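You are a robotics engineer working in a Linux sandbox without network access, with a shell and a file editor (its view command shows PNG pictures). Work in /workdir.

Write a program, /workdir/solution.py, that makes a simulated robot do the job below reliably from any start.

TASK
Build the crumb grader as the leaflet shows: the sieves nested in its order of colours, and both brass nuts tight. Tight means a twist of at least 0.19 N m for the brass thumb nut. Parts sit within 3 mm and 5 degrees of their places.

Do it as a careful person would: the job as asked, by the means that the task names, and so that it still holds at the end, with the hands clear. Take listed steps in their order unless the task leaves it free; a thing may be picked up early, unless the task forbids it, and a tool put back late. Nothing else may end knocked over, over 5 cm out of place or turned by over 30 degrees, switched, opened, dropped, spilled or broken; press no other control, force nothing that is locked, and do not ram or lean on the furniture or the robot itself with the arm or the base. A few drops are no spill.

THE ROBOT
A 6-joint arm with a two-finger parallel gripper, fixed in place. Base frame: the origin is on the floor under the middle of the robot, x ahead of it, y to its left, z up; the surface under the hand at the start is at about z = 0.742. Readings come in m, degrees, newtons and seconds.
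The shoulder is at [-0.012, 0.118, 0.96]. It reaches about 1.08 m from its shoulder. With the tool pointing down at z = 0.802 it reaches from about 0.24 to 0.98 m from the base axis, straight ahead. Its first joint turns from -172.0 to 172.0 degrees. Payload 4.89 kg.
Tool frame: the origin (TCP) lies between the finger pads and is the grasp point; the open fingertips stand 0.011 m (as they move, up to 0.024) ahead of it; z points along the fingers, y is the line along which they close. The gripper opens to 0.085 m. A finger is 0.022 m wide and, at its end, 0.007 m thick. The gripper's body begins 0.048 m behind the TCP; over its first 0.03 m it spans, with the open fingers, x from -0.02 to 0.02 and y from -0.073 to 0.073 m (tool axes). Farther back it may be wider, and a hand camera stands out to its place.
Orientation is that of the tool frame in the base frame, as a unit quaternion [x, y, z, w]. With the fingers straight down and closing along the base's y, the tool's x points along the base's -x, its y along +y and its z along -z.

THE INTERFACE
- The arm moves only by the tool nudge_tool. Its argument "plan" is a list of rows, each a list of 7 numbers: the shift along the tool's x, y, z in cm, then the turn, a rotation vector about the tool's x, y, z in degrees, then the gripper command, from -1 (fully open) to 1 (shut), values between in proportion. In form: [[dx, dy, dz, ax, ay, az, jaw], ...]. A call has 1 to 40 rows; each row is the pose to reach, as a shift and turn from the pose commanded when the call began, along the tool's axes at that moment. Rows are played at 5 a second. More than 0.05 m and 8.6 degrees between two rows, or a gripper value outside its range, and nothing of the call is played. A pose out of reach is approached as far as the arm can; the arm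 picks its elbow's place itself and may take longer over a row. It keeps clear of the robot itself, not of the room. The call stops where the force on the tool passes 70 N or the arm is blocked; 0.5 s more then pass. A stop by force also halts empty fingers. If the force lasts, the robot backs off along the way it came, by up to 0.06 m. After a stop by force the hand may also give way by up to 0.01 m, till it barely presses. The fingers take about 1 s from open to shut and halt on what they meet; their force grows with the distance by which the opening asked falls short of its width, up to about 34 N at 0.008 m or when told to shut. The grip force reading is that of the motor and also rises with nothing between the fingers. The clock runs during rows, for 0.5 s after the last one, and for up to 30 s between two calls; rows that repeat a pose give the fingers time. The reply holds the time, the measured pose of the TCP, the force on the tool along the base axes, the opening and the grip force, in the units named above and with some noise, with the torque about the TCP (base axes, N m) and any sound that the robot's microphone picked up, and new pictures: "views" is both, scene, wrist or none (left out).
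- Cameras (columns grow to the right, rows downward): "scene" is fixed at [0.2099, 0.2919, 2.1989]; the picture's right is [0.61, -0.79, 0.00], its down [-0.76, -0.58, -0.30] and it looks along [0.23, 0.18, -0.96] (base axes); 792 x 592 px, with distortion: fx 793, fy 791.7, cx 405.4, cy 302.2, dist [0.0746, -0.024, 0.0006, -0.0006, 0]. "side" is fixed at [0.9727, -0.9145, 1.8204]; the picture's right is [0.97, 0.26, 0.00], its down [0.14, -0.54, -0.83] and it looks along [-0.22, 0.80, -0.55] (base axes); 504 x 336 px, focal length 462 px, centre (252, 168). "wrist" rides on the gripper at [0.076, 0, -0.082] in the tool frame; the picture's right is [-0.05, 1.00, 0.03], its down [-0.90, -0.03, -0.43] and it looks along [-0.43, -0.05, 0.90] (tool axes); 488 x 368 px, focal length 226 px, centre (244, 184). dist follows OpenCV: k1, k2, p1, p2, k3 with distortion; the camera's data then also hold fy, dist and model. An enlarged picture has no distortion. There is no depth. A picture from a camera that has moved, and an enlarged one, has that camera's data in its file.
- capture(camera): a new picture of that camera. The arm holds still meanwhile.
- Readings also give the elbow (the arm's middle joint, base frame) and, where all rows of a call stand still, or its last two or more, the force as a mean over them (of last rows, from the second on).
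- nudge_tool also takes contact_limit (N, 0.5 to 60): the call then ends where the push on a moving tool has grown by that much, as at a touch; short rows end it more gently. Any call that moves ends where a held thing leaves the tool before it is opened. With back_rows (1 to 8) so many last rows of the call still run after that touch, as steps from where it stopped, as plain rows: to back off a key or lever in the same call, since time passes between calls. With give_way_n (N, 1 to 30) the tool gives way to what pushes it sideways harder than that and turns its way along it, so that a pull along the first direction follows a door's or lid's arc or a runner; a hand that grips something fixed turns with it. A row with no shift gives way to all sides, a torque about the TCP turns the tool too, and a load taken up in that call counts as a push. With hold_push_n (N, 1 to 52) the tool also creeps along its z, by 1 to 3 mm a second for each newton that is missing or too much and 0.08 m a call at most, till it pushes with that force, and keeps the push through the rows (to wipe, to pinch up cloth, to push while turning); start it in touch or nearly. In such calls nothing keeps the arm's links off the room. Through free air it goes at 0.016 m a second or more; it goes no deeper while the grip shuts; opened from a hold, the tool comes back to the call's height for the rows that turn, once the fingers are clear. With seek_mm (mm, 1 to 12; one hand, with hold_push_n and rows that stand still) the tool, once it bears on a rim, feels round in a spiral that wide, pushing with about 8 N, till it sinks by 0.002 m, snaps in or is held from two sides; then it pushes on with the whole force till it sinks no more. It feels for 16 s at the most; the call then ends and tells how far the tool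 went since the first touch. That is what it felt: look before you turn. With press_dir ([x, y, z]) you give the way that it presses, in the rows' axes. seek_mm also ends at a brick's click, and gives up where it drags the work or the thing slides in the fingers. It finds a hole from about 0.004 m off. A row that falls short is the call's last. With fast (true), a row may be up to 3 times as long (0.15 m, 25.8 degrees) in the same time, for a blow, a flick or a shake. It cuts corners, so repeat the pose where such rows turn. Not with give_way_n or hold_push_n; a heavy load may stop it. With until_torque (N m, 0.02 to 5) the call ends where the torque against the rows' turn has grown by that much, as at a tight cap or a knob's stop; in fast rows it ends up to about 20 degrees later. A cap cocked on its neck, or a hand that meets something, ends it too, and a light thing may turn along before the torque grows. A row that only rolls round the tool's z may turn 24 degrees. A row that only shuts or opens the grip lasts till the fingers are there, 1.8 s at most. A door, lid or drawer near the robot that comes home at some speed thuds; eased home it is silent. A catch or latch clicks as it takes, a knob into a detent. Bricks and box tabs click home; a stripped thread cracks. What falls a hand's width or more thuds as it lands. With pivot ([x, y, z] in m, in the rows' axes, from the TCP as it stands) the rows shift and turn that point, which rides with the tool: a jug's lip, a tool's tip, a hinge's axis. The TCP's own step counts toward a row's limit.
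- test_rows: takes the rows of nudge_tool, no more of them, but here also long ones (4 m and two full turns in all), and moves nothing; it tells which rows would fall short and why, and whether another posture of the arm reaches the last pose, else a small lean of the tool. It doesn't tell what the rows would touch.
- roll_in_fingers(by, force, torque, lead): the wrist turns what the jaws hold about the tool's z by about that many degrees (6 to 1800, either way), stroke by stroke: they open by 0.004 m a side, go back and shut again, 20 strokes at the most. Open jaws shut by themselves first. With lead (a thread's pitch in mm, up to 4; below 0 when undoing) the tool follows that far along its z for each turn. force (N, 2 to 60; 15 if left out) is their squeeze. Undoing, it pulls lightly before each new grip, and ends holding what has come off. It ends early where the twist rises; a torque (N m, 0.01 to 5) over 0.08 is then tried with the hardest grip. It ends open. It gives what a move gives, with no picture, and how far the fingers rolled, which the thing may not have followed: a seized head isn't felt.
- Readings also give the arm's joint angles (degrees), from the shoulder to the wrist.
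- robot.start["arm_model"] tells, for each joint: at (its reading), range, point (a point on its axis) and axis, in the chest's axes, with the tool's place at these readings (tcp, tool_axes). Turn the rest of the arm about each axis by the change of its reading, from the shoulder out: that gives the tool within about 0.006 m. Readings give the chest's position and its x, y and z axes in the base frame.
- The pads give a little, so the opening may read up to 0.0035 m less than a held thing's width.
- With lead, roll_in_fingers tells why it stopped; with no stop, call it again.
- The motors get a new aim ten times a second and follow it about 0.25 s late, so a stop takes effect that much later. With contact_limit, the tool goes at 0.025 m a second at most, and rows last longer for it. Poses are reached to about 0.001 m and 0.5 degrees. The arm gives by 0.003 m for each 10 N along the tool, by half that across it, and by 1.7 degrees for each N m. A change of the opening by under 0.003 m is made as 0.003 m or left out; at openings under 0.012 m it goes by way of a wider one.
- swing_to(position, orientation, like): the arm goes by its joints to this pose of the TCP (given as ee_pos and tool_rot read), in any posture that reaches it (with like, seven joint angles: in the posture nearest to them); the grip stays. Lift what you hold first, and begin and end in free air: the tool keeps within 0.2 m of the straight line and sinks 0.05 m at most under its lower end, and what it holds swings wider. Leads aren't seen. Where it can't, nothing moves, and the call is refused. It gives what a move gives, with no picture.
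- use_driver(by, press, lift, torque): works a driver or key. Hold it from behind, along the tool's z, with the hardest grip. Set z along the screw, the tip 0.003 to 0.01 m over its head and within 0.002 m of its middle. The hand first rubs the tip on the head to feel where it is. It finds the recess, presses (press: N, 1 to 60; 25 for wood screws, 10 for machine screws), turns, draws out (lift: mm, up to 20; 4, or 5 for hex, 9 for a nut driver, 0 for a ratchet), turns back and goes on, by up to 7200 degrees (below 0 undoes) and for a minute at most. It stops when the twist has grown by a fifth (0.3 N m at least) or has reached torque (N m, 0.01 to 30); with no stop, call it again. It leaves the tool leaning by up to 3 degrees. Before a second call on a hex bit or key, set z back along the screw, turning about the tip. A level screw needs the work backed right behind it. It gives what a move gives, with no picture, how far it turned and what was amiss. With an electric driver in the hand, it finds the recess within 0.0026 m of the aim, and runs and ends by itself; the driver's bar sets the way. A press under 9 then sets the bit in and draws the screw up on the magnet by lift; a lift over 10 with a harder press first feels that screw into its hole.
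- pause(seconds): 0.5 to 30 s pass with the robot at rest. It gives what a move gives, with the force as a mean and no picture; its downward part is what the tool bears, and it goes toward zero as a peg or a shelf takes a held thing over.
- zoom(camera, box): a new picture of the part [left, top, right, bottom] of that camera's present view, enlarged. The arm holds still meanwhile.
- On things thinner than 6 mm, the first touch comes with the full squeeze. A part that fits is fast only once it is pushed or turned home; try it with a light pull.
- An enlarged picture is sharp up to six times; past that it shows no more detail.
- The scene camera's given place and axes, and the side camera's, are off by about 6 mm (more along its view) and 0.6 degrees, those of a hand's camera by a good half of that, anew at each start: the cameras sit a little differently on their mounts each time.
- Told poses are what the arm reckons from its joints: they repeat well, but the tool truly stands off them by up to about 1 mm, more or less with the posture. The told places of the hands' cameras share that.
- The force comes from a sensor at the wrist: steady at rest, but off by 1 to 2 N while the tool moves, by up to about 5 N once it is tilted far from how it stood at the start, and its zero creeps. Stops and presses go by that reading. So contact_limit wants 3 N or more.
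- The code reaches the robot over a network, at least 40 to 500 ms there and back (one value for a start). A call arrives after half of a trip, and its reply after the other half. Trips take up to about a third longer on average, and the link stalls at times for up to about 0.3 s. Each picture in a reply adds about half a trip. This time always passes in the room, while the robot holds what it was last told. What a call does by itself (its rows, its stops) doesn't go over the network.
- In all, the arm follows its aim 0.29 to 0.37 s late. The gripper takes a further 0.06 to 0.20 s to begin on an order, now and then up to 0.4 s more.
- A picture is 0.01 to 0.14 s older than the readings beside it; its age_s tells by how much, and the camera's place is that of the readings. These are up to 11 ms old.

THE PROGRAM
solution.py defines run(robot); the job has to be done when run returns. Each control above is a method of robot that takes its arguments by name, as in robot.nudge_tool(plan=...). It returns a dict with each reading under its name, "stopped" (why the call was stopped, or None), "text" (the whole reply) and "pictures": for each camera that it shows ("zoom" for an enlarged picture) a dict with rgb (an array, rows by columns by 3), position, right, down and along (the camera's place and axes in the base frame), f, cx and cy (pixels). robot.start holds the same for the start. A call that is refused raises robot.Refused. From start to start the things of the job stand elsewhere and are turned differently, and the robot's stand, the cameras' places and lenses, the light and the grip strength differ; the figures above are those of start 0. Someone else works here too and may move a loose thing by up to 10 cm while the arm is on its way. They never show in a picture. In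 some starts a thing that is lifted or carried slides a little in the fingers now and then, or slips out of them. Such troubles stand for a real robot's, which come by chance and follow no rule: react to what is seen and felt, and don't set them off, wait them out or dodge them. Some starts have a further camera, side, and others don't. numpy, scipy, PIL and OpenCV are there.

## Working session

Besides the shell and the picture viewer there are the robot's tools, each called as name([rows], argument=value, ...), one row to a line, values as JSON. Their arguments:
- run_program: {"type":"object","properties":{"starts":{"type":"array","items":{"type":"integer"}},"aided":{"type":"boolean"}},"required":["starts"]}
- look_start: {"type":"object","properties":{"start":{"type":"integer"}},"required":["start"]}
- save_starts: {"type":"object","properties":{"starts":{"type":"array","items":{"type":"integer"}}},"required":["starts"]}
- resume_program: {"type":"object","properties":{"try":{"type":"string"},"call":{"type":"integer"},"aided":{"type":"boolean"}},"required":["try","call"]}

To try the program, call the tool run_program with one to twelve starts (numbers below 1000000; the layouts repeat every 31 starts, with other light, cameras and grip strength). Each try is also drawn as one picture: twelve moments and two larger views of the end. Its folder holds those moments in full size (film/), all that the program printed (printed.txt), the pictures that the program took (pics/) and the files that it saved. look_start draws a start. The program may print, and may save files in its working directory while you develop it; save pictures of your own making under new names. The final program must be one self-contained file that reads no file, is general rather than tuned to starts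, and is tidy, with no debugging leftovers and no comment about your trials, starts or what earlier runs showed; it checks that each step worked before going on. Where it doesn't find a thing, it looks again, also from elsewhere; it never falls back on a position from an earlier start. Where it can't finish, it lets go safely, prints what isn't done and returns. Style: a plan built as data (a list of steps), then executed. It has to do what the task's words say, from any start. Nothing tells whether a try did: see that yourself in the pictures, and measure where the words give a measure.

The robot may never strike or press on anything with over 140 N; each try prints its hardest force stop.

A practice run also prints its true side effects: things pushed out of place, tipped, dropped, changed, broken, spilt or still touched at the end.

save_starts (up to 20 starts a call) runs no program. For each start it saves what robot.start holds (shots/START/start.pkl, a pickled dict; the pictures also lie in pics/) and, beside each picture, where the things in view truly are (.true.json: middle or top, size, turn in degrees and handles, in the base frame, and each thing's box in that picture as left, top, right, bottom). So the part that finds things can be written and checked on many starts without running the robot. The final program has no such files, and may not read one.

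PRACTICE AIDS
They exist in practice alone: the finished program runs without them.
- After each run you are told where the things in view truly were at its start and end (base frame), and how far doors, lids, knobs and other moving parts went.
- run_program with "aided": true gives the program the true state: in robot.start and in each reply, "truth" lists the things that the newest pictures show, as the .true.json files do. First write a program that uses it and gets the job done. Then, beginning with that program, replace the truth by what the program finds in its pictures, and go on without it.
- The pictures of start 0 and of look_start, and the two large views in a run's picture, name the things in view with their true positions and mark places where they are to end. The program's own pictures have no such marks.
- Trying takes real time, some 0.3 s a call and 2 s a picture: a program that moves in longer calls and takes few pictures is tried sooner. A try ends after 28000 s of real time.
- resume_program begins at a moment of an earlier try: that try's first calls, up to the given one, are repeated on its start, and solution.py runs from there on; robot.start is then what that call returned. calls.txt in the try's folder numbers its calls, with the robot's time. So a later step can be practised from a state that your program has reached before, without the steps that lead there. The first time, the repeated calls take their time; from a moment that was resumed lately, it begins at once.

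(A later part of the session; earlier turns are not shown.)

```bash
cd /workdir && sed -n 520,950p solution.py
```

```text
            pose = level @ resting(shape, frame(turn=tilt * frame(turn=(0, 0, bearing))[:3, 0]))
            trials = [shifted(pose, (x, y, 0)) for x in shifts for y in shifts]
            scores = edge_scores(view, shape, pose, trials, 0.6 * step)
            guesses.append((scores.max(), trials[scores.argmax()]))
        for _, pose in sorted(guesses, key=lambda guess: -guess[0])[:3]:
            middle = frame(carry(pose, shape.height / 2 * UP))
            pose, share = fit_loose(view, shape, pose, middle, play / 4, play, (1,), 400)
            whole = view.shows(carry(pose, shape.hull[:, :3])).mean() > 0.7
            if share > shape.match and whole and shape.looks_right(view, pose):
                yield (share - 0.45) * len(visible_edges(view, shape, pose)), pose


def find(view, shape, centre, half, count=3, stretch=0.0):
    """The poses at which the view shows such a thing standing on the level of the centre; best first."""
    fits = [fit_level(view, shape, pose, stretch) for pose in scan(view, shape, np.asarray(centre), half, count)]
    poses = []
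    for pose, share in sorted(fits, key=lambda fit: -fit[1]):
        whole = view.shows(carry(pose, shape.outline[:, :3])).mean() > 0.55
        new = all(norm(pose[:3, 3] - other[:3, 3]) > shape.radius for other in poses)
        if share > 0.66 and whole and new and shape.looks_right(view, pose):
            poses.append(pose)
    return poses


HUES = {"red": 2, "yellow": 44, "green": 132, "blue": 219}


def colours_at(view, points):
    """The name of the colour at each point that the view shows; "grey" where it is pale."""
    every = view.rgb[::4, ::4].reshape(-1, 3) + 8.0
    tints = every / every.mean(1, keepdims=True)
    plain = tints[np.ptp(tints, axis=1) < 0.35]
    cast = np.median(plain, axis=0) if len(plain) > 50 else 1
    rgb = (sample(view.rgb, view.project(points)) + 8.0) / cast
    hue, saturation, _ = cv2.cvtColor(rgb[None].astype(np.float32), cv2.COLOR_RGB2HSV)[0].T
    off = abs((hue[:, None] - list(HUES.values()) + 180) % 360 - 180)
    names = np.where((saturation > 0.22) & (off.min(1) < 40), np.array(list(HUES))[off.argmin(1)], "grey")
    return names[view.shows(points)]


def colour_share(view, pose, rows, colour):
    names = colours_at(view, carry(pose, rows[:, :3]))
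    return np.sum(names == colour) / max(len(names), 1)


def lightness(view, pose, rows):
    points = carry(pose, rows[:, :3])
    tones = sample(view.tone, view.project(points))[view.shows(points)]
    return np.median(tones.mean(1)) if len(tones) else np.nan


# ---------------------------------------------------------------- the things
# Each has its origin under its middle. Sizes are in mm at scale 1; the scale is measured on the stand.

class Stand:
    """The plate with its two posts, and the (place, shape) pairs of the parts that it bears."""
    cell, yaws = 0.002, range(0, 180, 4)

    def __init__(self, scale, load=()):
        self.mm = mm = scale / 1000
        self.load = load
        self.radius, self.plate, self.height = 115 * mm, 18 * mm, 166.5 * mm
        self.posts = 70 * mm, -70 * mm
        self.solids = [Box((-94.5 * mm, -64.5 * mm, 0), (94.5 * mm, 64.5 * mm, 17.5 * mm)),
                       Tube(54 * mm, 0, 23.5 * mm, 50 * mm)] + [Tube(4 * mm, 0, 165.5 * mm, x=x) for x in self.posts]
        self.solids += [Shifted(solid, place) for place, shape in load for solid in shape.solids]
        self.outline = np.vstack([circle(54.5 * mm, 20 * mm, count=20, shade=1),
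                                  circle(49 * mm, 20 * mm, hole=True, count=20, shade=1),
                                  rectangle(95 * mm, 65 * mm, 20 * mm, 0.02, shade=-1)])

    def edges(self, eye):
        mm = self.mm
        rows = [in_outline(circle(radius * mm, height * mm, hole=hole, shade=1), eye, face)
                for radius, hole in ((54.35, False), (49.7, True)) for height, face in ((23.8, 1), (18, -1))]
        rows.append(in_outline(rectangle(94.75 * mm, 64.65 * mm, 17.5 * mm, shade=-1, weight=0.5), eye, 1))
        for x in self.posts:
            rows += [flanks(3.95 * mm, 32 * mm, 150 * mm, eye, x, count=16, weight=0.6),
                     circle(3 * mm, self.height, x, count=16)]
        rows += [shape.edges(eye - place) + np.pad(place, (0, 8)) for place, shape in self.load if shape.on_posts]
        return np.vstack(rows)

    def looks_right(self, view, pose):
        plate, table = (rectangle(x * self.mm, y * self.mm, self.plate) for x, y in ((88, 60), (115, 85)))
        return lightness(view, pose, plate) > lightness(view, pose, table) + 0.1


class Leaflet:
    """A sheet that leans back over a flat foot; its origin is under the middle of its lower edge."""
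    cell, yaws = 0.006, range(0, 360, 3)
    SLANT, ASPECT = 60.1, 0.72
    STEP_PANELS = ((0.67, 0.08, 0.76, 0.19), (0.91, 0.08, 0.99, 0.19),
                   (0.19, 0.37, 0.28, 0.48), (0.43, 0.37, 0.52, 0.48))
    STACK_PANEL = (0.415, 0.785, 0.46, 0.92)

    def __init__(self, width):
        self.width = width
        self.sheet = frame((0, 0, 0.003), (self.SLANT, 0, 0))
        self.solids = []
        self.outline = edge_rows(np.linspace(-0.47, 0.47, 24)[:, None] * [width, 0, 0], [1, 0, 0], [0, -1, 0], -1)

    def edges(self, eye):
        rows = rectangle(self.width / 2, self.width * self.ASPECT / 2, 0, 0.012, shade=-1)
        rows[:, 1] += self.width * self.ASPECT / 2
        rows[:, :9] = (rows[:, :9].reshape(-1, 3) @ self.sheet[:3, :3].T).reshape(-1, 9)
        rows[:, :3] += self.sheet[:3, 3]
        return rows

    def panel(self, left, top, right, bottom, count=60):
        """A grid of points on the sheet, row by row; the bounds are shares of its width and height."""
        across, down = map(np.ravel, np.meshgrid(np.linspace(left, right, count), np.linspace(top, bottom, count)))
        return carry(self.sheet, np.c_[across - 0.5, (1 - down) * self.ASPECT, 0 * down] * self.width)

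    def bodies(self, pose):
        width = self.width
        return [(pose @ self.sheet, [Box((-width / 2, 0, -0.004), (width / 2, self.ASPECT * width, 0))]),
                (pose, [Box((-width / 2, 0, 0), (width / 2, 0.46 * width, 0.004)),
                        Box((-0.33 * width, 0.24 * width, 0), (0.33 * width, 0.44 * width, 0.44 * width))])]


class Part:
    """What the loose parts share.

    width: across the grip. gap: the opening for taking it. floor: how low the fingertips go on it.
    entry: how far it sinks into its seat. fall: how far short of its seat it may be let go.
    hull: balls (x, y, z, radius) that wrap it. on_posts: whether the posts fix its place on the stand.
    turns: the headings that it may have in its seat. play: how far it may shift and turn in the fingers.
    roll: the angle of the last joint that suits it. hooks: places in or on it by which it can be dragged.
    tilts: how far it may lie tilted after a fall. match: the share of its edges that has to fit then.
    """
    cell, yaws, turns, roll = 0.002, (0,), range(0, 360, 10), 0
    fall, hooks, on_posts = 0.0028, (), False
    colour, tilts, match = "grey", (0, 11, 22, 34), 0.7
    play = np.array([0.008, 0.001, 0.008, 2, 20, 0.01])

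    def squared(self, grip):
        """Its pose in the tool frame once the pads have shut on it and turned it flat against them."""
        return grip

    def held_well(self, grip):
        return angle_between(grip[:3, 2], -UP) < 17

    def holds(self):
        """Where it can be pinched: (cost, place, heading of the tool's x, tip angles)."""
        return [(0, (0, 0, (self.floor + self.height) / 2), yaw, (0,)) for yaw in range(0, 360, 15)]

    def spare_grasps(self, pose):
        """Further (cost, tool pose) pairs, good only for moving it to a better place."""
        return []


def balls(rows, radius):
    return np.c_[rows[:, :3], np.full(len(rows), radius)]


class Ring(Part):
    """A sieve or, in grey, the bottom pan. It is wider than the jaws open, so it is taken by its wall."""
    play = np.array([0.008, 0.0015, 0.008, 10, 15, 0.01])

    def __init__(self, scale, colour):
        self.mm = mm = scale / 1000
        self.colour = colour
        self.radius, self.height, self.entry = 51.5 * mm, 30.6 * mm, 7 * mm
        self.width, self.gap, self.floor = 0.002, 0.022, 13 * mm
        self.solids = [Tube(50.5 * mm, 7.5 * mm, self.height, 49.5 * mm), Tube(47 * mm, 0, 7 * mm)]
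        self.outline = circle(51 * mm, self.height, count=32)
        self.hull = np.vstack([balls(circle(46 * mm, height * mm, count=28), 6 * mm) for height in (6, 25)]
                              + [balls(circle(22 * mm, 12 * mm, count=6), 12 * mm)])

    def edges(self, eye):
        mm = self.mm
        ledge = (9 if self.colour == "grey" else 7.3) * mm
        return np.vstack([circle(51.4 * mm, self.height), circle(49.2 * mm, self.height, hole=True),
                          circle(45.8 * mm, ledge, hole=True, weight=0.5),
                          in_outline(circle(51.2 * mm, 7.4 * mm, weight=0.5), eye, -1)])

    def looks_right(self, view, pose):
        wall = np.vstack([circle(50 * self.mm, height * self.mm) for height in (22, 29)])
        knob, round_it = (lightness(view, pose, circle(r * self.mm, z * self.mm)) for r, z in ((5, 22), (32, 10)))
        return colour_share(view, pose, wall, self.colour) > 0.6 and (self.colour != "grey" or knob > round_it - 0.28)

    def holds(self):
        return [(0, carry(frame(turn=(0, 0, turn)), (50 * self.mm, 0, 22 * self.mm)), turn + 90 * side,
                 side * np.array([0, 8, 16, 24, 30]))
                for turn in range(0, 360, 15) for side in (1, -1)]

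    def squared(self, grip):
        pinch = frame((0, 0, fingertip(self.width) - 0.008))
        return pinch @ frame(turn=(-np.degrees(np.arcsin(grip[1, 2])), 0, 0)) @ inverse(pinch) @ grip


class Lid(Part):
    def __init__(self, scale):
        self.mm = mm = scale / 1000
        self.radius, self.height, self.entry, self.top = 51.5 * mm, 32.1 * mm, 7 * mm, 10.1 * mm
        self.width, self.gap, self.floor = 20.5 * mm, 0.04, 14 * mm
        self.solids = [Tube(50.5 * mm, 0, self.top), Tube(10 * mm, 0, 30.5 * mm)]
        self.outline = circle(51 * mm, self.top, count=32)
        self.hull = np.vstack([balls(circle(r * mm, 6 * mm, count=count), 6 * mm) for r, count in ((46, 28), (25, 8))])

    def edges(self, eye):
        mm = self.mm
        return np.vstack([circle(50.6 * mm, self.top), circle(8.5 * mm, self.height, count=24, weight=0.5),
                          in_outline(circle(10.3 * mm, self.top, count=24, shade=1), eye, -1),
                          flanks(10.3 * mm, 12 * mm, 29 * mm, eye, count=8, shade=1)])

    def looks_right(self, view, pose):
        disc = circle(32 * self.mm, self.top)
        knob = lightness(view, pose, circle(5 * self.mm, 22 * self.mm))
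        return knob < lightness(view, pose, disc) - 0.28 and colour_share(view, pose, self.outline, "grey") > 0.4


class Bar(Part):
    yaws, turns = range(0, 180, 3), (0, 180)
    fall, on_posts = 0.008, True
    play = np.array([0.012, 0.001, 0.005, 6, 15, 4])

    def __init__(self, scale):
        self.mm = mm = scale / 1000
        self.radius, self.height, self.entry = 87 * mm, 10 * mm, 22 * mm
        self.width, self.gap, self.floor = 38 * mm, 0.056, 0.002
        self.hooks = [(0, 0, 0.0035)] + [(along * mm, 0, self.height) for along in (50, -50, 78, -78)]
        self.solids = [Box((-85 * mm, -19 * mm, 0), (85 * mm, 19 * mm, self.height))]
        self.outline = np.vstack([rectangle(85 * mm, 19 * mm, self.height, 0.01),
                                  circle(12 * mm, self.height, count=10)])
        self.hull = balls(rectangle(80 * mm, 14 * mm, 5 * mm, 0.008), 5.5 * mm)

    def edges(self, eye):
        mm = self.mm
        return np.vstack([rectangle(85 * mm, 19 * mm, self.height, 0.004), circle(12.05 * mm, self.height, count=32),
                          in_outline(rectangle(85 * mm, 19 * mm, 0, weight=0.4), eye, -1)]
                         + [circle(4.7 * mm, self.height, x * mm, count=16) for x in (70, -70)])

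    def looks_right(self, view, pose):
        face, round_it = (rectangle(x * self.mm, y * self.mm, self.height) for x, y in ((58, 14), (98, 34)))
        dark = lightness(view, pose, face) < lightness(view, pose, round_it) + 0.15
        return dark and colour_share(view, pose, face, "grey") > 0.8

    def holds(self):
        return [(abs(along) / 6, (along * self.mm, 0, 6 * self.mm), yaw, (0, 4, -4))
                for along in (0, 25, -25, 50, -50, 72, -72) for yaw in (0, 180)]

    def held_well(self, grip):
        return angle_between(grip[:3, 2], -UP) < 10 and abs(grip[0, 3]) < 0.035


class Nut(Part):
    cell, roll, on_posts = 0.0015, -90, True
    colour, tilts, match = "yellow", (0, 47, 90, 180), 0.6

    def __init__(self, scale):
        self.mm = mm = scale / 1000
        self.radius, self.height, self.entry, self.lead = 14 * mm, 19 * mm, 2 * mm, 1.25 * mm
        self.width, self.gap, self.floor = 27.6 * mm, 0.042, 6 * mm
        self.solids = [Tube(12.8 * mm, 7 * mm, self.height), Tube(8 * mm, mm, 7 * mm)]
        self.outline = circle(13.3 * mm, self.height, count=20)
        self.hull = np.vstack([balls(circle(8 * mm, 13 * mm, count=8), 6.5 * mm), [0, 0, 8 * mm, 8 * mm]])

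    def edges(self, eye):
        mm = self.mm
        collar, hole = circle(8.55 * mm, mm, count=36), circle(4.25 * mm, mm, hole=True, count=36)
        underside = [collar, hole] if eye[2] < 0 else [in_outline(collar, eye, -1)]
        return np.vstack([circle(12.8 * mm, self.height), in_outline(circle(13.6 * mm, 7 * mm), eye, -1), *underside,
                          flanks(13.85 * mm, 9 * mm, 17 * mm, eye, count=6),
                          flanks(8.55 * mm, 2 * mm, 5 * mm, eye, count=4)])

    def looks_right(self, view, pose):
        head = frame(carry(pose, 14 * self.mm * UP))
        inside, outside = (colour_share(view, head, circle(radius * self.mm, 0), self.colour) for radius in (6, 24))
        return inside > 0.7 and outside < 0.35

    def held_well(self, grip):
        return angle_between(grip[:3, 2], -UP) < 3 and norm(grip[:2, 3]) < 0.0015

    def spare_grasps(self, pose):
        """A nut that has rolled against something is taken by its two ends."""
        middle, axis = carry(pose, self.height / 2 * UP), pose[:3, 2]
        if abs(axis[2]) < 0.2:
            for yaw, lean, aside in itertools.product((90, -90), range(-45, 46, 15), (0, 0.006, -0.006)):
                tool = pointing_down(middle, heading(axis) + yaw, lean)
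                yield 300 + abs(lean) + 1000 * abs(aside), tool @ frame((aside, 0, 0.005 - fingertip(self.height)))


def leaflet_fits(view, stand_place):
    """What may be a leaflet that faces the stand: (share of its outline that fits, shape, pose)."""
    fits = []
    guess, view = Leaflet(0.42), copy.copy(view)
    print_size = 1 + 2 * int(0.005 / view.pixel_size(stand_place) + 0.5)
    view.tone = cv2.morphologyEx(view.tone, cv2.MORPH_CLOSE, np.ones((print_size, print_size)))
    for pose in scan(view, guess, stand_place, 0.55, 24):
        if carry(inverse(pose), stand_place)[1] < 0:
            trials = [pose @ frame((x, 0, 0), (0, 0, turn)) @ scaled(size)
                      for x in spread(0.09, 0.006) for turn in spread(3, 1.5) for size in 1 + spread(0.1, 0.02)]
            fits.append(fit_leaflet(view, guess, best_pose(view, guess, pose, trials, 0.004)))
    return fits


def fit_leaflet(view, shape, pose):
    def arrange(values):
        return [pose @ frame((*values[:2], 0), (values[4], 0, values[2])) @ scaled(1 + values[3])]

    values, share = fit_edges([view], shape, arrange, np.zeros(5), [0.01, 0.01, 2, 0.03, 0.3], (8, 5, 3, 2))
    pose = arrange(values)[0]
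    sheet = carry(pose, shape.panel(0, 0, 1, 1, 20))
    before = edge_rows(shape.outline[:, :3] - [0, 0.02, 0], 0, 0)
    light = lightness(view, np.eye(4), sheet) > lightness(view, pose, before) + 0.1
    size = norm(pose[:3, 0])
    return share * light * view.shows(sheet).mean(), Leaflet(shape.width * size), pose @ scaled(1 / size)


def read_order(view, shape, pose):
    """The sieves' colours from the bottom up, where the finished stack and the steps in view agree; else None."""
    points = carry(pose, shape.panel(*shape.STACK_PANEL))
    names, heights = colours_at(view, points), points[view.shows(points), 2]
    steps = []
    for panel in shape.STEP_PANELS:
        points = carry(pose, shape.panel(*panel))
        seen = colours_at(view, points)
        colour = max(HUES, key=lambda name: np.sum(seen == name))
        steps.append(colour if len(seen) > 0.9 * len(points) and np.sum(seen == colour) > 0.015 * len(points) else None)
    if set(steps) == set(HUES):
        return steps
    if min(np.sum(names == colour) for colour in HUES) < 40:
        return None
    order = sorted(HUES, key=lambda colour: np.median(heights[names == colour]))
    return order if all(step in (None, colour) for step, colour in zip(steps, order)) else None


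# ---------------------------------------------------------------- the robot

WIDE_OPEN = 0.085


def fingertip(opening):
    """How far the fingertips stand ahead of the TCP."""
    return np.sqrt(0.057 ** 2 - (opening / 2 - 0.005) ** 2) - 0.0325


def finger_balls(opening):
    tip, side = fingertip(opening), opening / 2
    one = [(x, side + 0.0035, tip - 0.004, 0.0045) for x in (-0.007, 0, 0.007)]
    one += [(x, side + 0.0065, tip - back, 0.007) for x in (-0.005, 0.005) for back in (0.013, 0.023, 0.033)]
    return np.vstack([one, np.array(one) * [1, -1, 1, 1]])


def gripper_balls(opening):
    tip, side = fingertip(opening), opening / 2
    knuckle = np.linspace((0, side + 0.022, tip - 0.05, 0.014), (0, 0.052 + side / 4, -0.06 - side / 2, 0.014), 3)
    one = np.vstack([knuckle, (0, side + 0.008, tip - 0.047, 0.015), (0, 0.018, -0.074, 0.026)])
    middle = [(0, 0, z, 0.043) for z in (-0.12, -0.15, -0.18, -0.21)] + [(0, 0, -0.27, 0.05)]
    camera = [(0.084, 0, -0.096, 0.024), (0.055, 0, -0.11, 0.012)]
    housing = [(-0.044, 0, z, 0.022) for z in (-0.095, -0.113)]
    return np.vstack([one, one * [1, -1, 1, 1], middle, camera, housing])


def zoom_box(view, points):
    """The part of a view, of the view's own proportions, that holds the points."""
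    pixels = np.clip(view.project(points), 0, view.size)
    half = view.size / 2 * np.clip(np.max(np.ptp(pixels, axis=0) / view.size), 1 / 6, 1)
    middle = np.clip((pixels.min(0) + pixels.max(0)) / 2, half, view.size - half)
    return [int(round(value)) for value in (*(middle - half), *(middle + half))]


class Hand:
    """Moves the tool and takes pictures. Its poses are corrected by the calibration."""

    def __init__(self, robot):
        self.robot, self.reading = robot, robot.start
        self.arm = Arm(robot.start)
        self.asked = WIDE_OPEN
        self.joint_error, self.wrist_error, self.scene_error = np.zeros(6), np.eye(4), np.eye(4)
        self.mount = inverse(self.told) @ camera_pose(robot.start["pictures"]["wrist"])

    @property
    def told(self):
        return frame(self.reading["ee_pos"], Rotation.from_quat(self.reading["tool_rot"]).as_rotvec(degrees=True))

    @property
    def angles(self):
        return np.delete(self.reading["joint angles"], 2)

    @property
    def pose(self):
        return self.correction(self.angles, self.joint_error) @ self.told

    @property
    def opening(self):
        return self.reading["opening"]

    @property
    def jaw(self):
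        return float(1 - 2 * self.asked / WIDE_OPEN)

    def correction(self, angles, joint_error):
        return self.arm.chain(angles + joint_error)[0] @ inverse(self.arm.chain(angles)[0])

    def play(self, poses, rest=2, **options):
        """Goes through the poses; returns why it stopped early, or None."""
        aims, angles = [], self.angles
        for pose in poses + poses[-1:] * rest:
            solved = self.arm.joints(pose)
            angles = angles if solved is None else solved
            aims.append(inverse(self.correction(angles, self.joint_error)) @ pose)
        origin = self.told
        for batch in np.array_split(np.array(aims), -(-len(aims) // 40)):
            rows = [np.r_[100 * step[:3, 3], turn_of(step), self.jaw].tolist() for step in inverse(origin) @ batch]
            self.reading = self.robot.nudge_tool(plan=rows, **options)
            if self.reading["stopped"]:
                break
            origin = batch[-1]
        return self.reading["stopped"]

    def move(self, pose, step=0.015):
        """A straight move through free air."""
        stopped = self.play(between(self.pose, pose, step))
        if stopped:
            raise Trouble(stopped)

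    def feel(self, pose, force, step=0.004):
        """A straight move that ends at a touch; returns how far it fell short."""
        self.play(between(self.pose, pose, step), rest=1, contact_limit=force)
        return norm(self.pose[:3, 3] - pose[:3, 3])

    def settle(self, pose):
        """Goes to a pose as exactly as the arm can."""
        self.move(pose)
        for _ in range(6):
            miss = inverse(self.pose) @ pose
            shift, turn = miss[:3, 3], turn_of(miss)
            if norm(shift[:2]) < 0.0006 and abs(shift[2]) < 0.001 and abs(turn).max() < 0.4:
                break
            self.move(self.pose @ frame(0.6 * shift, 0.6 * turn))
```

```bash
cd /workdir && sed -n 950,1400p solution.py
```

```text
            self.move(self.pose @ frame(0.6 * shift, 0.6 * turn))

    def roll(self, degrees, lead=0.0, step=20, **options):
        """Rolls about the tool's z, advancing by the lead for each turn; returns why it stopped early, or None."""
        if abs(degrees) < 1:
            return None
        turns = np.linspace(0, degrees, 2 + int(abs(degrees) / step))[1:].tolist()
        rows = [[0, 0, lead * turn / 3.6, 0, 0, turn, self.jaw] for turn in turns]
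        self.reading = self.robot.nudge_tool(plan=rows, **options)
        return self.reading["stopped"]

    def bear_down(self, depth):
        """Aims so far beyond the place of what the fingers hold, so that the arm pushes on it like a spring."""
        rows = [[0, 0, 25 * depth * quarter, 0, 0, 0, self.jaw] for quarter in (1, 2, 3, 4)]
        self.reading = self.robot.nudge_tool(plan=rows)

    def open_to(self, opening):
        self.asked = min(opening, WIDE_OPEN)
        self.reading = self.robot.nudge_tool(plan=[[0, 0, 0, 0, 0, 0, self.jaw]] * 3)

    def fingers_screen(self):
        tip, side = fingertip(self.opening) + 0.001, self.opening / 2 - 0.0003
        solids = [Box((-0.021, -0.075, -0.1), (0.021, 0.075, -0.047))]
        for half, reach, ahead in ((0.012, 0.01, tip), (0.009, 0.016, tip - 0.006), (0.02, 0.045, tip - 0.036)):
            solids += [Box((-half, side, -0.06), (half, side + reach, ahead)),
                       Box((-half, -side - reach, -0.06), (half, -side, ahead))]
        return self.pose, solids

    def arm_screens(self):
        pose, corners = self.arm.chain(self.angles)
        corners = [self.arm.base, *corners, carry(pose, (0, 0, -0.1))]
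        links = [rod(*link) for link in zip(corners, corners[1:], (0.09, 0.08, 0.058, 0.064, 0.064, 0.058))]
        return links + [rod(*carry(pose, [(0, -0.04, -0.04), (0, 0.04, -0.04)]), 0.065),
                        rod(*carry(pose, [(-0.03, 0, -0.1), (0.08, 0, -0.1)]), 0.035)]

    def picture(self, camera, pose, points):
        if points is None:
            return self.robot.capture(camera=camera)["pictures"][camera]
        whole = View(self.robot.start["pictures"][camera])
        whole.pose = pose
        return self.robot.zoom(camera=camera, box=zoom_box(whole, points))["pictures"]["zoom"]

    def wrist_view(self, points=None):
        """A view from the hand, enlarged round the points if any are given."""
        view = View(self.picture("wrist", self.pose @ self.mount @ self.wrist_error, points), [self.fingers_screen()])
        view.pose = self.correction(self.angles, self.joint_error) @ view.pose @ self.wrist_error
        return view

    def scene_view(self, points=None):
        pose = camera_pose(self.robot.start["pictures"]["scene"]) @ self.scene_error
        view = View(self.picture("scene", pose, points), self.arm_screens())
        view.pose = pose
        return view

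    def looking_at(self, point, distance, roll, lean=0.0, aside=14.0):
        """The pose that has a point so far ahead of the hand's camera, clear of the fingers in its picture."""
        pose = pointing_down((0, 0, 0), heading(point - self.arm.base) + 169 - roll, lean)
        sight = self.mount[:3, 3] + distance * np.array([-np.sin(np.radians(aside)), 0, np.cos(np.radians(aside))])
        return shifted(pose, point - carry(pose, sight))


# ---------------------------------------------------------------- keeping clear of things

class Space:
    """The free room for the arm, with the jaws at one opening and a load (balls in the tool frame) in them.

    Bodies are (pose, solids, doubt): the doubt is how far a body may stand off its pose.
    """
    MARGIN = 0.012
    # For each link: how far its housing stands out behind its joint, and the radii of the balls along it.
    LINKS = [(0, np.linspace(0.06, 0.07, 8)), (0.032, [0.066] * 5), (0, [0.07] + [0.042] * 16 + [0.055]),
             (0.03, [0.05] * 6), (0.03, [0.05] * 5)]

    def __init__(self, arm, table, bodies, opening, load=None):
        self.arm, self.table, self.loaded = arm, table, load is not None
        self.bodies = bodies
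        self.balls = np.vstack([gripper_balls(opening), finger_balls(opening)] + [load] * self.loaded)
        self.radii = np.concatenate([radii for _, radii in self.LINKS] + [self.balls[:, 3]])
        self.off_table = len(self.radii) - len(self.balls) + len(gripper_balls(opening))

    def clearance(self, postures):
        """For each set of joint angles, the least gap to a body or (fingers and load apart) to the table."""
        poses, corners = (np.array(values) for values in zip(*map(self.arm.chain, postures)))
        shoulder = self.arm.base + self.arm.shoulder_side * unit(corners[:, 0] - corners[:, 1])
        corners = [shoulder, *corners.swapaxes(0, 1)]
        links = [np.linspace(start + cap * unit(start - end), end, len(radii), axis=1)
                 for start, end, (cap, radii) in zip(corners, corners[1:], self.LINKS)]
        centres = np.concatenate(links + [carry(poses, self.balls[:, :3])], axis=1)
        gaps = np.full(centres.shape[:2], 1.0)
        gaps[:, :self.off_table] = centres[:, :self.off_table, 2] - self.table
        for pose, solids, doubt in self.bodies:
            local = carry(inverse(pose), centres)
            for solid in solids:
                gaps = np.minimum(gaps, solid.distance(local) - doubt)
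        return (gaps - self.radii).min(1)

    def room_at(self, *poses):
        """The least clearance at these poses; -1 if one is out of reach."""
        postures = [self.arm.joints(pose) for pose in poses]
        return -1.0 if any(angles is None for angles in postures) else self.clearance(postures).min()

    def leg(self, start, end, step):
        """Postures from start to end on which the TCP swings round the base and its height changes evenly."""
        ends = np.array([self.arm.chain(angles)[0][:3, 3] for angles in (start, end)]) - self.arm.base
        radii, bearings = norm(ends[:, :2]), np.arctan2(ends[:, 1], ends[:, 0])
        change = end - start
        length = np.hypot(norm(ends[1] - ends[0]), 0.5 * radii.max() * np.ptp(bearings))
        turn = norm([change[0] - change[5], change[1] + change[2] - change[3], change[4], 0.7 * change[0]])
        postures = []
        for share in np.linspace(0, 1, 2 + int(max(length / step, turn / 7))):
            angles = start + share * change
            radius, bearing, height = (first + share * (last - first) for first, last in (radii, bearings, ends[:, 2]))
            pose = self.arm.chain(angles)[0]
            pose[:3, 3] = self.arm.base + [radius * np.cos(bearing), radius * np.sin(bearing), height]
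            solved = self.arm.joints(pose)
            postures.append(angles if solved is None else solved)
        return postures

    def stations(self, start, end):
        """Postures at which a route may turn: over its ends, round them and drawn in toward the base."""
        poses = []
        heights = start[2, 3], end[2, 3]
        for pose in (start, end):
            inward = (self.arm.base - pose[:3, 3]) * [1, 1, 0]
            upright = pointing_down(pose[:3, 3], heading(pose[:3, 0]))
            for height in (*heights, pose[2, 3] + 0.05, *(self.table + np.array([0.14, 0.23, 0.36]))):
                rise = max(height - pose[2, 3], 0) * UP
                poses += [shifted(pose, rise + way * unit(inward)) for way in (0, 0.07, 0.18)]
                poses += [shifted(upright, rise + inward - radius * unit(inward)) for radius in (0.4, 0.6)]
            for turn, height in itertools.product(range(0, 360, 30), heights):
                poses.append(shifted(pose, carry(frame(turn=(0, 0, turn)), (0.15, 0, height - pose[2, 3]))))
        postures = [angles for angles in map(self.arm.joints, poses) if angles is not None]
        return list(np.unique(np.round(postures, 2), axis=0))

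    def route(self, start, goal):
        """Poses for the shortest clear way from a posture to a pose. A load is kept low."""
        end = self.arm.joints(goal)
        if end is None:
            raise Trouble("that place is out of reach")
        stations = self.stations(self.arm.chain(start)[0], goal)
        nodes = [start, end] + [angles for angles, gap in zip(stations, self.clearance(stations)) if gap > 0.003]
        needed = np.minimum(self.clearance(nodes) - 0.002, self.MARGIN)
        places = np.array([self.arm.chain(angles)[0][:3, 3] for angles in nodes])
        queue, reached = [(0.0, 0.0, [0])], set()
        while queue:
            _, cost, way = heapq.heappop(queue)
            here = way[-1]
            if here in reached or (here and self.clearance(self.leg(nodes[way[-2]], nodes[here], 0.012)).min()
                                   < needed[way[-2:]].min()):
                continue
            if here == 1:
                return self.poses_along([nodes[index] for index in way])
            reached.add(here)
            for there in set(range(len(nodes))) - reached:
                height = (places[here, 2] + places[there, 2]) / 2 - self.table
                total = cost + 0.02 + (norm(places[there] - places[here]) * (1 + 8 * height * self.loaded)
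                                       + 20 * (self.MARGIN - needed[there]) * (there != 1))
                heapq.heappush(queue, (total + norm(places[1] - places[there]), total, way + [there]))
        raise Trouble("there is no clear way")

    def poses_along(self, stations):
        step = 0.025 if self.loaded else 0.04
        poses = [self.arm.chain(stations[0])[0]]
        for start, end in zip(stations, stations[1:]):
            for angles in self.leg(start, end, step)[1:] + [end]:
                poses += between(poses[-1], self.arm.chain(angles)[0], 0.046, 8.0)
        return poses[1:]


# ---------------------------------------------------------------- finding the things

# Where the hand's camera measures the stand from: roll, lean, distance and angle aside, as in Hand.looking_at.
VIEWPOINTS = [(0, 0, 0.48, 14), (0, -22, 0.3, 14), (-75, -18, 0.46, 5), (-160, 0, 0.28, 14), (-160, 0, 0.48, 20),
              (-80, 12, 0.29, 14), (0, 12, 0.46, 5), (80, 12, 0.29, 20), (160, 0, 0.48, 8), (80, -15, 0.3, 14)]


@dataclass(eq=False)
class Thing:
    name: str
    shape: object
    pose: np.ndarray = None
    doubt: float = 0.006
    seat: np.ndarray = None
    seated: bool = False
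    fallen: bool = False

    @property
    def place(self):
        return self.pose[:3, 3]


def bounds(shape, pose, slack):
    """Points round a part, for framing it in a picture."""
    slack = max(slack + 0.006, 0.045 - shape.radius)
    return np.vstack([carry(pose, shape.hull[:, :3]) + slack * way for way in np.vstack([np.eye(3), -np.eye(3)])])


class Survey:
    """Knows where the things are, and moves the arm among them."""

    def __init__(self, robot):
        self.hand = Hand(robot)
        self.table = TABLE_HEIGHT
        self.stand, self.leaflet = Thing("stand", Stand(0.96)), Thing("leaflet", None)
        self.parts, self.order = {}, []
        self.held = self.grip = self.home = None
        self.overview = []
        self.ground = []
        camera = View(robot.start["pictures"]["scene"])
        self.middle = camera.at_height(camera.size / 2, self.table)

    @property
    def seated(self):
        return sorted((part for part in self.parts.values() if part.seated), key=lambda part: part.seat[2, 3])

    # ------------------------------------------------------------ moving

    def bodies(self, *without):
        """What the arm has to keep clear of: (pose, solids, doubt)."""
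        things = [thing for thing in (self.stand, *self.parts.values())
                  if thing.pose is not None and thing is not self.held and thing not in without]
        bodies = [(thing.pose, thing.shape.solids, thing.doubt) for thing in things]
        if self.leaflet.pose is None:
            return bodies + [(frame(self.hand.arm.base * [1, 1, 0]), [Tube(2, 0, self.table + 0.3, 0.28)], 0)]
        return bodies + [(*body, self.leaflet.doubt) for body in self.leaflet.shape.bodies(self.leaflet.pose)]

    def space(self, opening=None, without=None):
        load = None
        if self.held:
            load = np.c_[carry(self.grip, self.held.shape.hull[:, :3]), self.held.shape.hull[:, 3]]
        return Space(self.hand.arm, self.table, self.bodies(without), opening or self.hand.opening, load)

    def travel(self, pose, stop_short=False):
        """Goes round the things to a pose. Near the stand a load goes by feel, or stops short there."""
        hand, space = self.hand, self.space()
        poses = space.route(hand.angles, pose)
        near = [False] * len(poses)
        if self.held:
            space.bodies = [(thing.pose, thing.shape.solids, 0) for thing in (self.stand, *self.seated)]
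            near = [space.room_at(pose) < 0.035 for pose in poses]
        for close, stretch in itertools.groupby(zip(near, poses), key=lambda pair: pair[0]):
            if close and stop_short:
                return
            stopped = hand.play([pose for _, pose in stretch], **({"contact_limit": 6} if close else {}))
            if stopped:
                raise Trouble(stopped)

    def travel_to_any(self, poses):
        """Goes to the first of the poses that is free."""
        space = self.space()
        pose = next((pose for pose in poses if space.room_at(pose) > 0.008), None)
        if pose is not None:
            self.travel(pose)
        return pose is not None

    def look_down_on(self, point, distance):
        roll = self.hand.angles[5]
        rolls = sorted(range(-150, 151, 30), key=lambda other: abs(other - roll))
        return self.travel_to_any(self.hand.looking_at(point, distance + more, roll, lean)
                                  for lean in (0, -15, 15, -30, 30, -45) for more in (0, 0.06, 0.14) for roll in rolls)

    # ------------------------------------------------------------ looking

    def screened(self, view, *without):
        """The view, knowing what the other things hide in it."""
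        view = copy.copy(view)
        if self.leaflet.pose is not None:
            view.screens = view.screens + self.leaflet.shape.bodies(self.leaflet.pose)[:1]
        things = self.seated + [self.stand] * (self.stand.pose is not None)
        view.screens = view.screens + [(thing.pose, thing.shape.solids) for thing in things if thing not in without]
        if self.held and self.held not in without:
            view.screens.append((self.hand.pose @ self.grip, self.held.shape.solids))
        return view

    def overviews(self):
        """Views of the whole table, each with the arm drawn in to another side."""
        hand = self.hand
        bearing = heading(self.middle - hand.arm.base)
        side = 1 if heading(hand.pose[:3, 3] - hand.arm.base) > bearing else -1
        for swing in (35 * side, -35 * side, 0):
            place = carry(frame(hand.arm.base * [1, 1, 0], (0, 0, bearing + 12 + swing)), (0.36, 0, self.table))
            if self.travel_to_any(pointing_down(place + height * UP, bearing + swing + 170) for height in (0.2, 0.35)):
                yield hand.scene_view()

    def hand_views(self, centre):
        """Wide views from the hand, over a place and ever farther round it."""
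        places = [centre + [x, y, 0] for x in spread(0.5, 0.25) for y in spread(0.5, 0.25)]
        for place in sorted(places, key=lambda place: norm(place - centre)):
            if norm(place - self.middle) < 0.5 and self.look_down_on(place, 0.34):
                yield self.hand.wrist_view()

    def find_stand_and_leaflet(self):
        hand, stand = self.hand, self.stand
        hand.move(shifted(hand.pose, max(self.table + 0.35 - hand.pose[2, 3], 0) * UP), 0.03)
        for view in itertools.chain(self.overviews(), self.hand_views(self.middle)):
            self.overview.append(view)
            if len(self.overview) == 1:
                continue
            fits = [(seen.shows(carry(pose, stand.shape.outline[:, :3])).mean(), pose) for seen in self.overview[-2:]
                    for pose in find(seen, stand.shape, self.middle, 0.55, 3, 0.08)[:1]]
            if fits and stand.pose is None:
                stand.pose, stand.doubt = max(fits, key=lambda fit: fit[0])[1], 0.03
            if stand.pose is not None and self.locate_leaflet(0.045):
                return
        raise Trouble("the stand and the leaflet were not both found")

    def locate_leaflet(self, doubt):
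        fits = [fit for view in self.overview for fit in leaflet_fits(view, self.stand.place)]
        share, shape, pose = max(fits, key=lambda fit: fit[0], default=(0, None, None))
        if share > 0.45:
            self.leaflet = Thing("leaflet", shape, pose, doubt)
        return share > 0.45

    def stand_view(self, slack):
        shape = self.stand.shape
        points = np.vstack([rectangle(95 * shape.mm + slack, 65 * shape.mm + slack, 0)]
                           + [circle(0.01 + slack, shape.height, x) for x in shape.posts])
        return self.hand.wrist_view(carry(self.stand.pose, points[:, :3]))

    def calibrate(self):
        """Sees the stand from near and far, for its pose and scale and the errors of the joints and hand camera."""
        hand, stand, sights = self.hand, self.stand, []
        for roll, lean, distance, aside in VIEWPOINTS * 2:
            choices = (hand.looking_at(stand.place, distance + more, roll, lean * share, aside)
                       for share in (1, 0.5, 0) for more in (0, 0.03, -0.04, 0.07, -0.09))
            if len(sights) < 8 and self.travel_to_any(choices):
                view = self.stand_view(0.008 if sights else 0.04)
                poses = (find(view, stand.shape, stand.place, 0.13, 1, 0.08)
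                         or find(hand.wrist_view(), stand.shape, stand.place, 0.2, 2, 0.08))
                if poses:
                    moved = norm(poses[0][:3, 3] - stand.place) > (0.025 if sights else 0.06)
                    sights = [] if moved else sights + [(view, hand.angles, poses[0])]
                    stand.pose, stand.doubt = poses[0], 0.015
                if len(sights) == 8 and not self.solve_calibration(sights):
                    sights = sights[4:]
        if len(sights) < 8:
            raise Trouble("the stand could not be measured")

    def solve_calibration(self, sights):
        hand, shape, guess = self.hand, self.stand.shape, self.stand.pose

        def unpack(values):
            pose = guess @ frame(values[:3], (0, 0, values[3]))
            return pose, 1 + values[4], frame(values[5:8], values[8:11]), np.r_[0, values[11:], 0]

        def arrange(values):
            pose, size, wrist_error, joint_error = unpack(values)
            return [view.pose @ inverse(hand.correction(angles, joint_error) @ view.pose @ wrist_error)
                    @ pose @ scaled(size) for view, angles, _ in sights]

        def centre_misses(values):
            centre = (0, 0, 20 * shape.mm)
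            misses = [view.project(carry(pose, centre)) - view.project(carry(seen, centre))
                      for (view, _, seen), pose in zip(sights, arrange(values))]
            return np.r_[np.ravel(misses), values / leeway]

        leeway = np.array([0.02, 0.02, 0.02, 2, 0.04] + [0.003, 0.003, 0.005] + [0.3] * 3 + [0.04] * 4)
        values = least_squares(centre_misses, np.zeros(15), x_scale=leeway).x
        values, share = fit_edges([sight[0] for sight in sights], shape, arrange, values, leeway, (8, 6, 4, 3, 2, 2))
        if share < 0.8:
            return False
        pose, size, hand.wrist_error, hand.joint_error = unpack(values)
        self.stand.shape, self.stand.pose, self.stand.doubt = Stand(1000 * shape.mm * size), pose, 0.0
        self.home = pose
        self.table = self.middle[2] = pose[2, 3]
        return True

    def align_scene(self):
        """Corrects the scene camera by where it sees the measured stand."""
        hand, stand = self.hand, self.stand
        self.overview = list(itertools.islice(self.overviews(), 2))
        marks = stand.shape.outline[:, :3]
        for view in sorted(self.overview, key=lambda view: -view.shows(carry(stand.pose, marks)).mean()):
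            for pose in find(view, stand.shape, stand.place, 0.1, 1, 0.02):
                seen, true = (unit(carry(inverse(view.pose) @ either, marks)) for either in (pose, stand.pose))
                change = frame(turn=Rotation.align_vectors(true, seen)[0].as_rotvec(degrees=True))
                hand.scene_error = hand.scene_error @ change
                for each in self.overview:
                    each.pose = each.pose @ change
                return self.locate_leaflet(0.008)
        raise Trouble("the scene camera does not show the stand where it was measured")

    def find_parts(self):
        """Notes where the parts lie, and by that how far the table reaches. A hidden one is searched for later."""
        stand, leaflet = self.stand, self.leaflet
        scale = 1000 * stand.shape.mm
        shapes = {"pan": Ring(scale, "grey"), **{f"{colour} sieve": Ring(scale, colour) for colour in HUES},
                  "lid": Lid(scale), "clamp bar": Bar(scale), "first nut": Nut(scale), "second nut": Nut(scale)}
        self.parts = {name: Thing(name, shape) for name, shape in shapes.items()}
        self.ground = [stand.place, *carry(leaflet.pose, leaflet.shape.panel(0, 0, 1, 1, 2))]
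        for part in self.parts.values():
            any(self.spot(part, view, self.middle, 0.65, 0.006) for view in self.overview)
        beside_leaflet = carry(inverse(leaflet.pose), self.ground) * [1, 0, 0] + [0, 0.3 * leaflet.shape.width, 0]
        self.ground += list(carry(leaflet.pose, beside_leaflet))

    def spot(self, part, view, centre, half, doubt):
        """Looks in a view for a loose part, and notes where it is."""
        view, count = self.screened(view), 3 + int(20 * half)
        others = [other for other in self.parts.values() if other is not part and other.pose is not None]

        def vacant(pose):
            return all(other.seated or norm(other.place - pose[:3, 3]) > 0.012 for other in others)

        if part.fallen:
            fits = []
            for place in self.landings(view, centre, part):
                levels = [level for level in scan(view, part.shape, place, half, count)
                          if vacant(level) and colour_share(view, level, part.shape.hull, part.shape.colour) > 0.15]
                fits += [fit for level in levels[:2] for fit in fit_fallen(view, part.shape, level)]
            poses = [pose for _, pose in sorted(fits, key=lambda fit: -fit[0])]
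        else:
            poses = [pose for pose in find(view, part.shape, np.r_[centre[:2], self.table], half, count)
                     if self.stand.shape.solids[0].distance(carry(inverse(self.stand.pose), pose[:3, 3])) > 0.005]
        for pose in filter(vacant, poses):
            part.pose, part.doubt = pose, doubt
            self.ground.append(part.place)
            return True
        return False

    def landings(self, view, place, part):
        """Where the line of sight to a place meets the levels on which a part can land: table, plate and stack."""
        heights = 0, 0.021, min(part.seat[2, 3], 150 * part.shape.mm)
        places = [view.at_height(view.project(place), self.table + height) for height in heights]
        return places[:2 + (norm((places[2] - self.stand.place)[:2]) < 0.15)]

    def read_leaflet(self):
        hand, leaflet = self.hand, self.leaflet
        corners = carry(leaflet.pose, leaflet.shape.panel(0, 0, 1, 1, 2))

        def views():
            yield hand.scene_view(corners)
            for _ in self.overviews():
                yield hand.scene_view(corners)
            for back in (0.0, 0.08, -0.08):
                place, yaw = carry(leaflet.pose, (0, -back, 0.33)), heading(-leaflet.pose[:3, 1])
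                if self.travel_to_any(pointing_down(place, yaw, lean) for lean in (-25, -10, 0)):
                    yield hand.wrist_view(corners)

        self.order = next(filter(None, (read_order(view, leaflet.shape, leaflet.pose) for view in views())), None)
        if not self.order:
            raise Trouble("the leaflet could not be read")

    def search(self, part):
        """Finds a part that is not where it was expected. Searches that fail take it in turn as level and as fallen."""
        centre = self.middle if part.pose is None else np.r_[part.place[:2], self.table]
        part.pose = None
        if self.spot(part, self.hand.wrist_view(), centre, 0.2, 0.003):
            return
        for view in itertools.chain(self.overviews(), self.hand_views(centre)):
            if self.spot(part, view, self.middle, 0.65, 0.006):
                return
```

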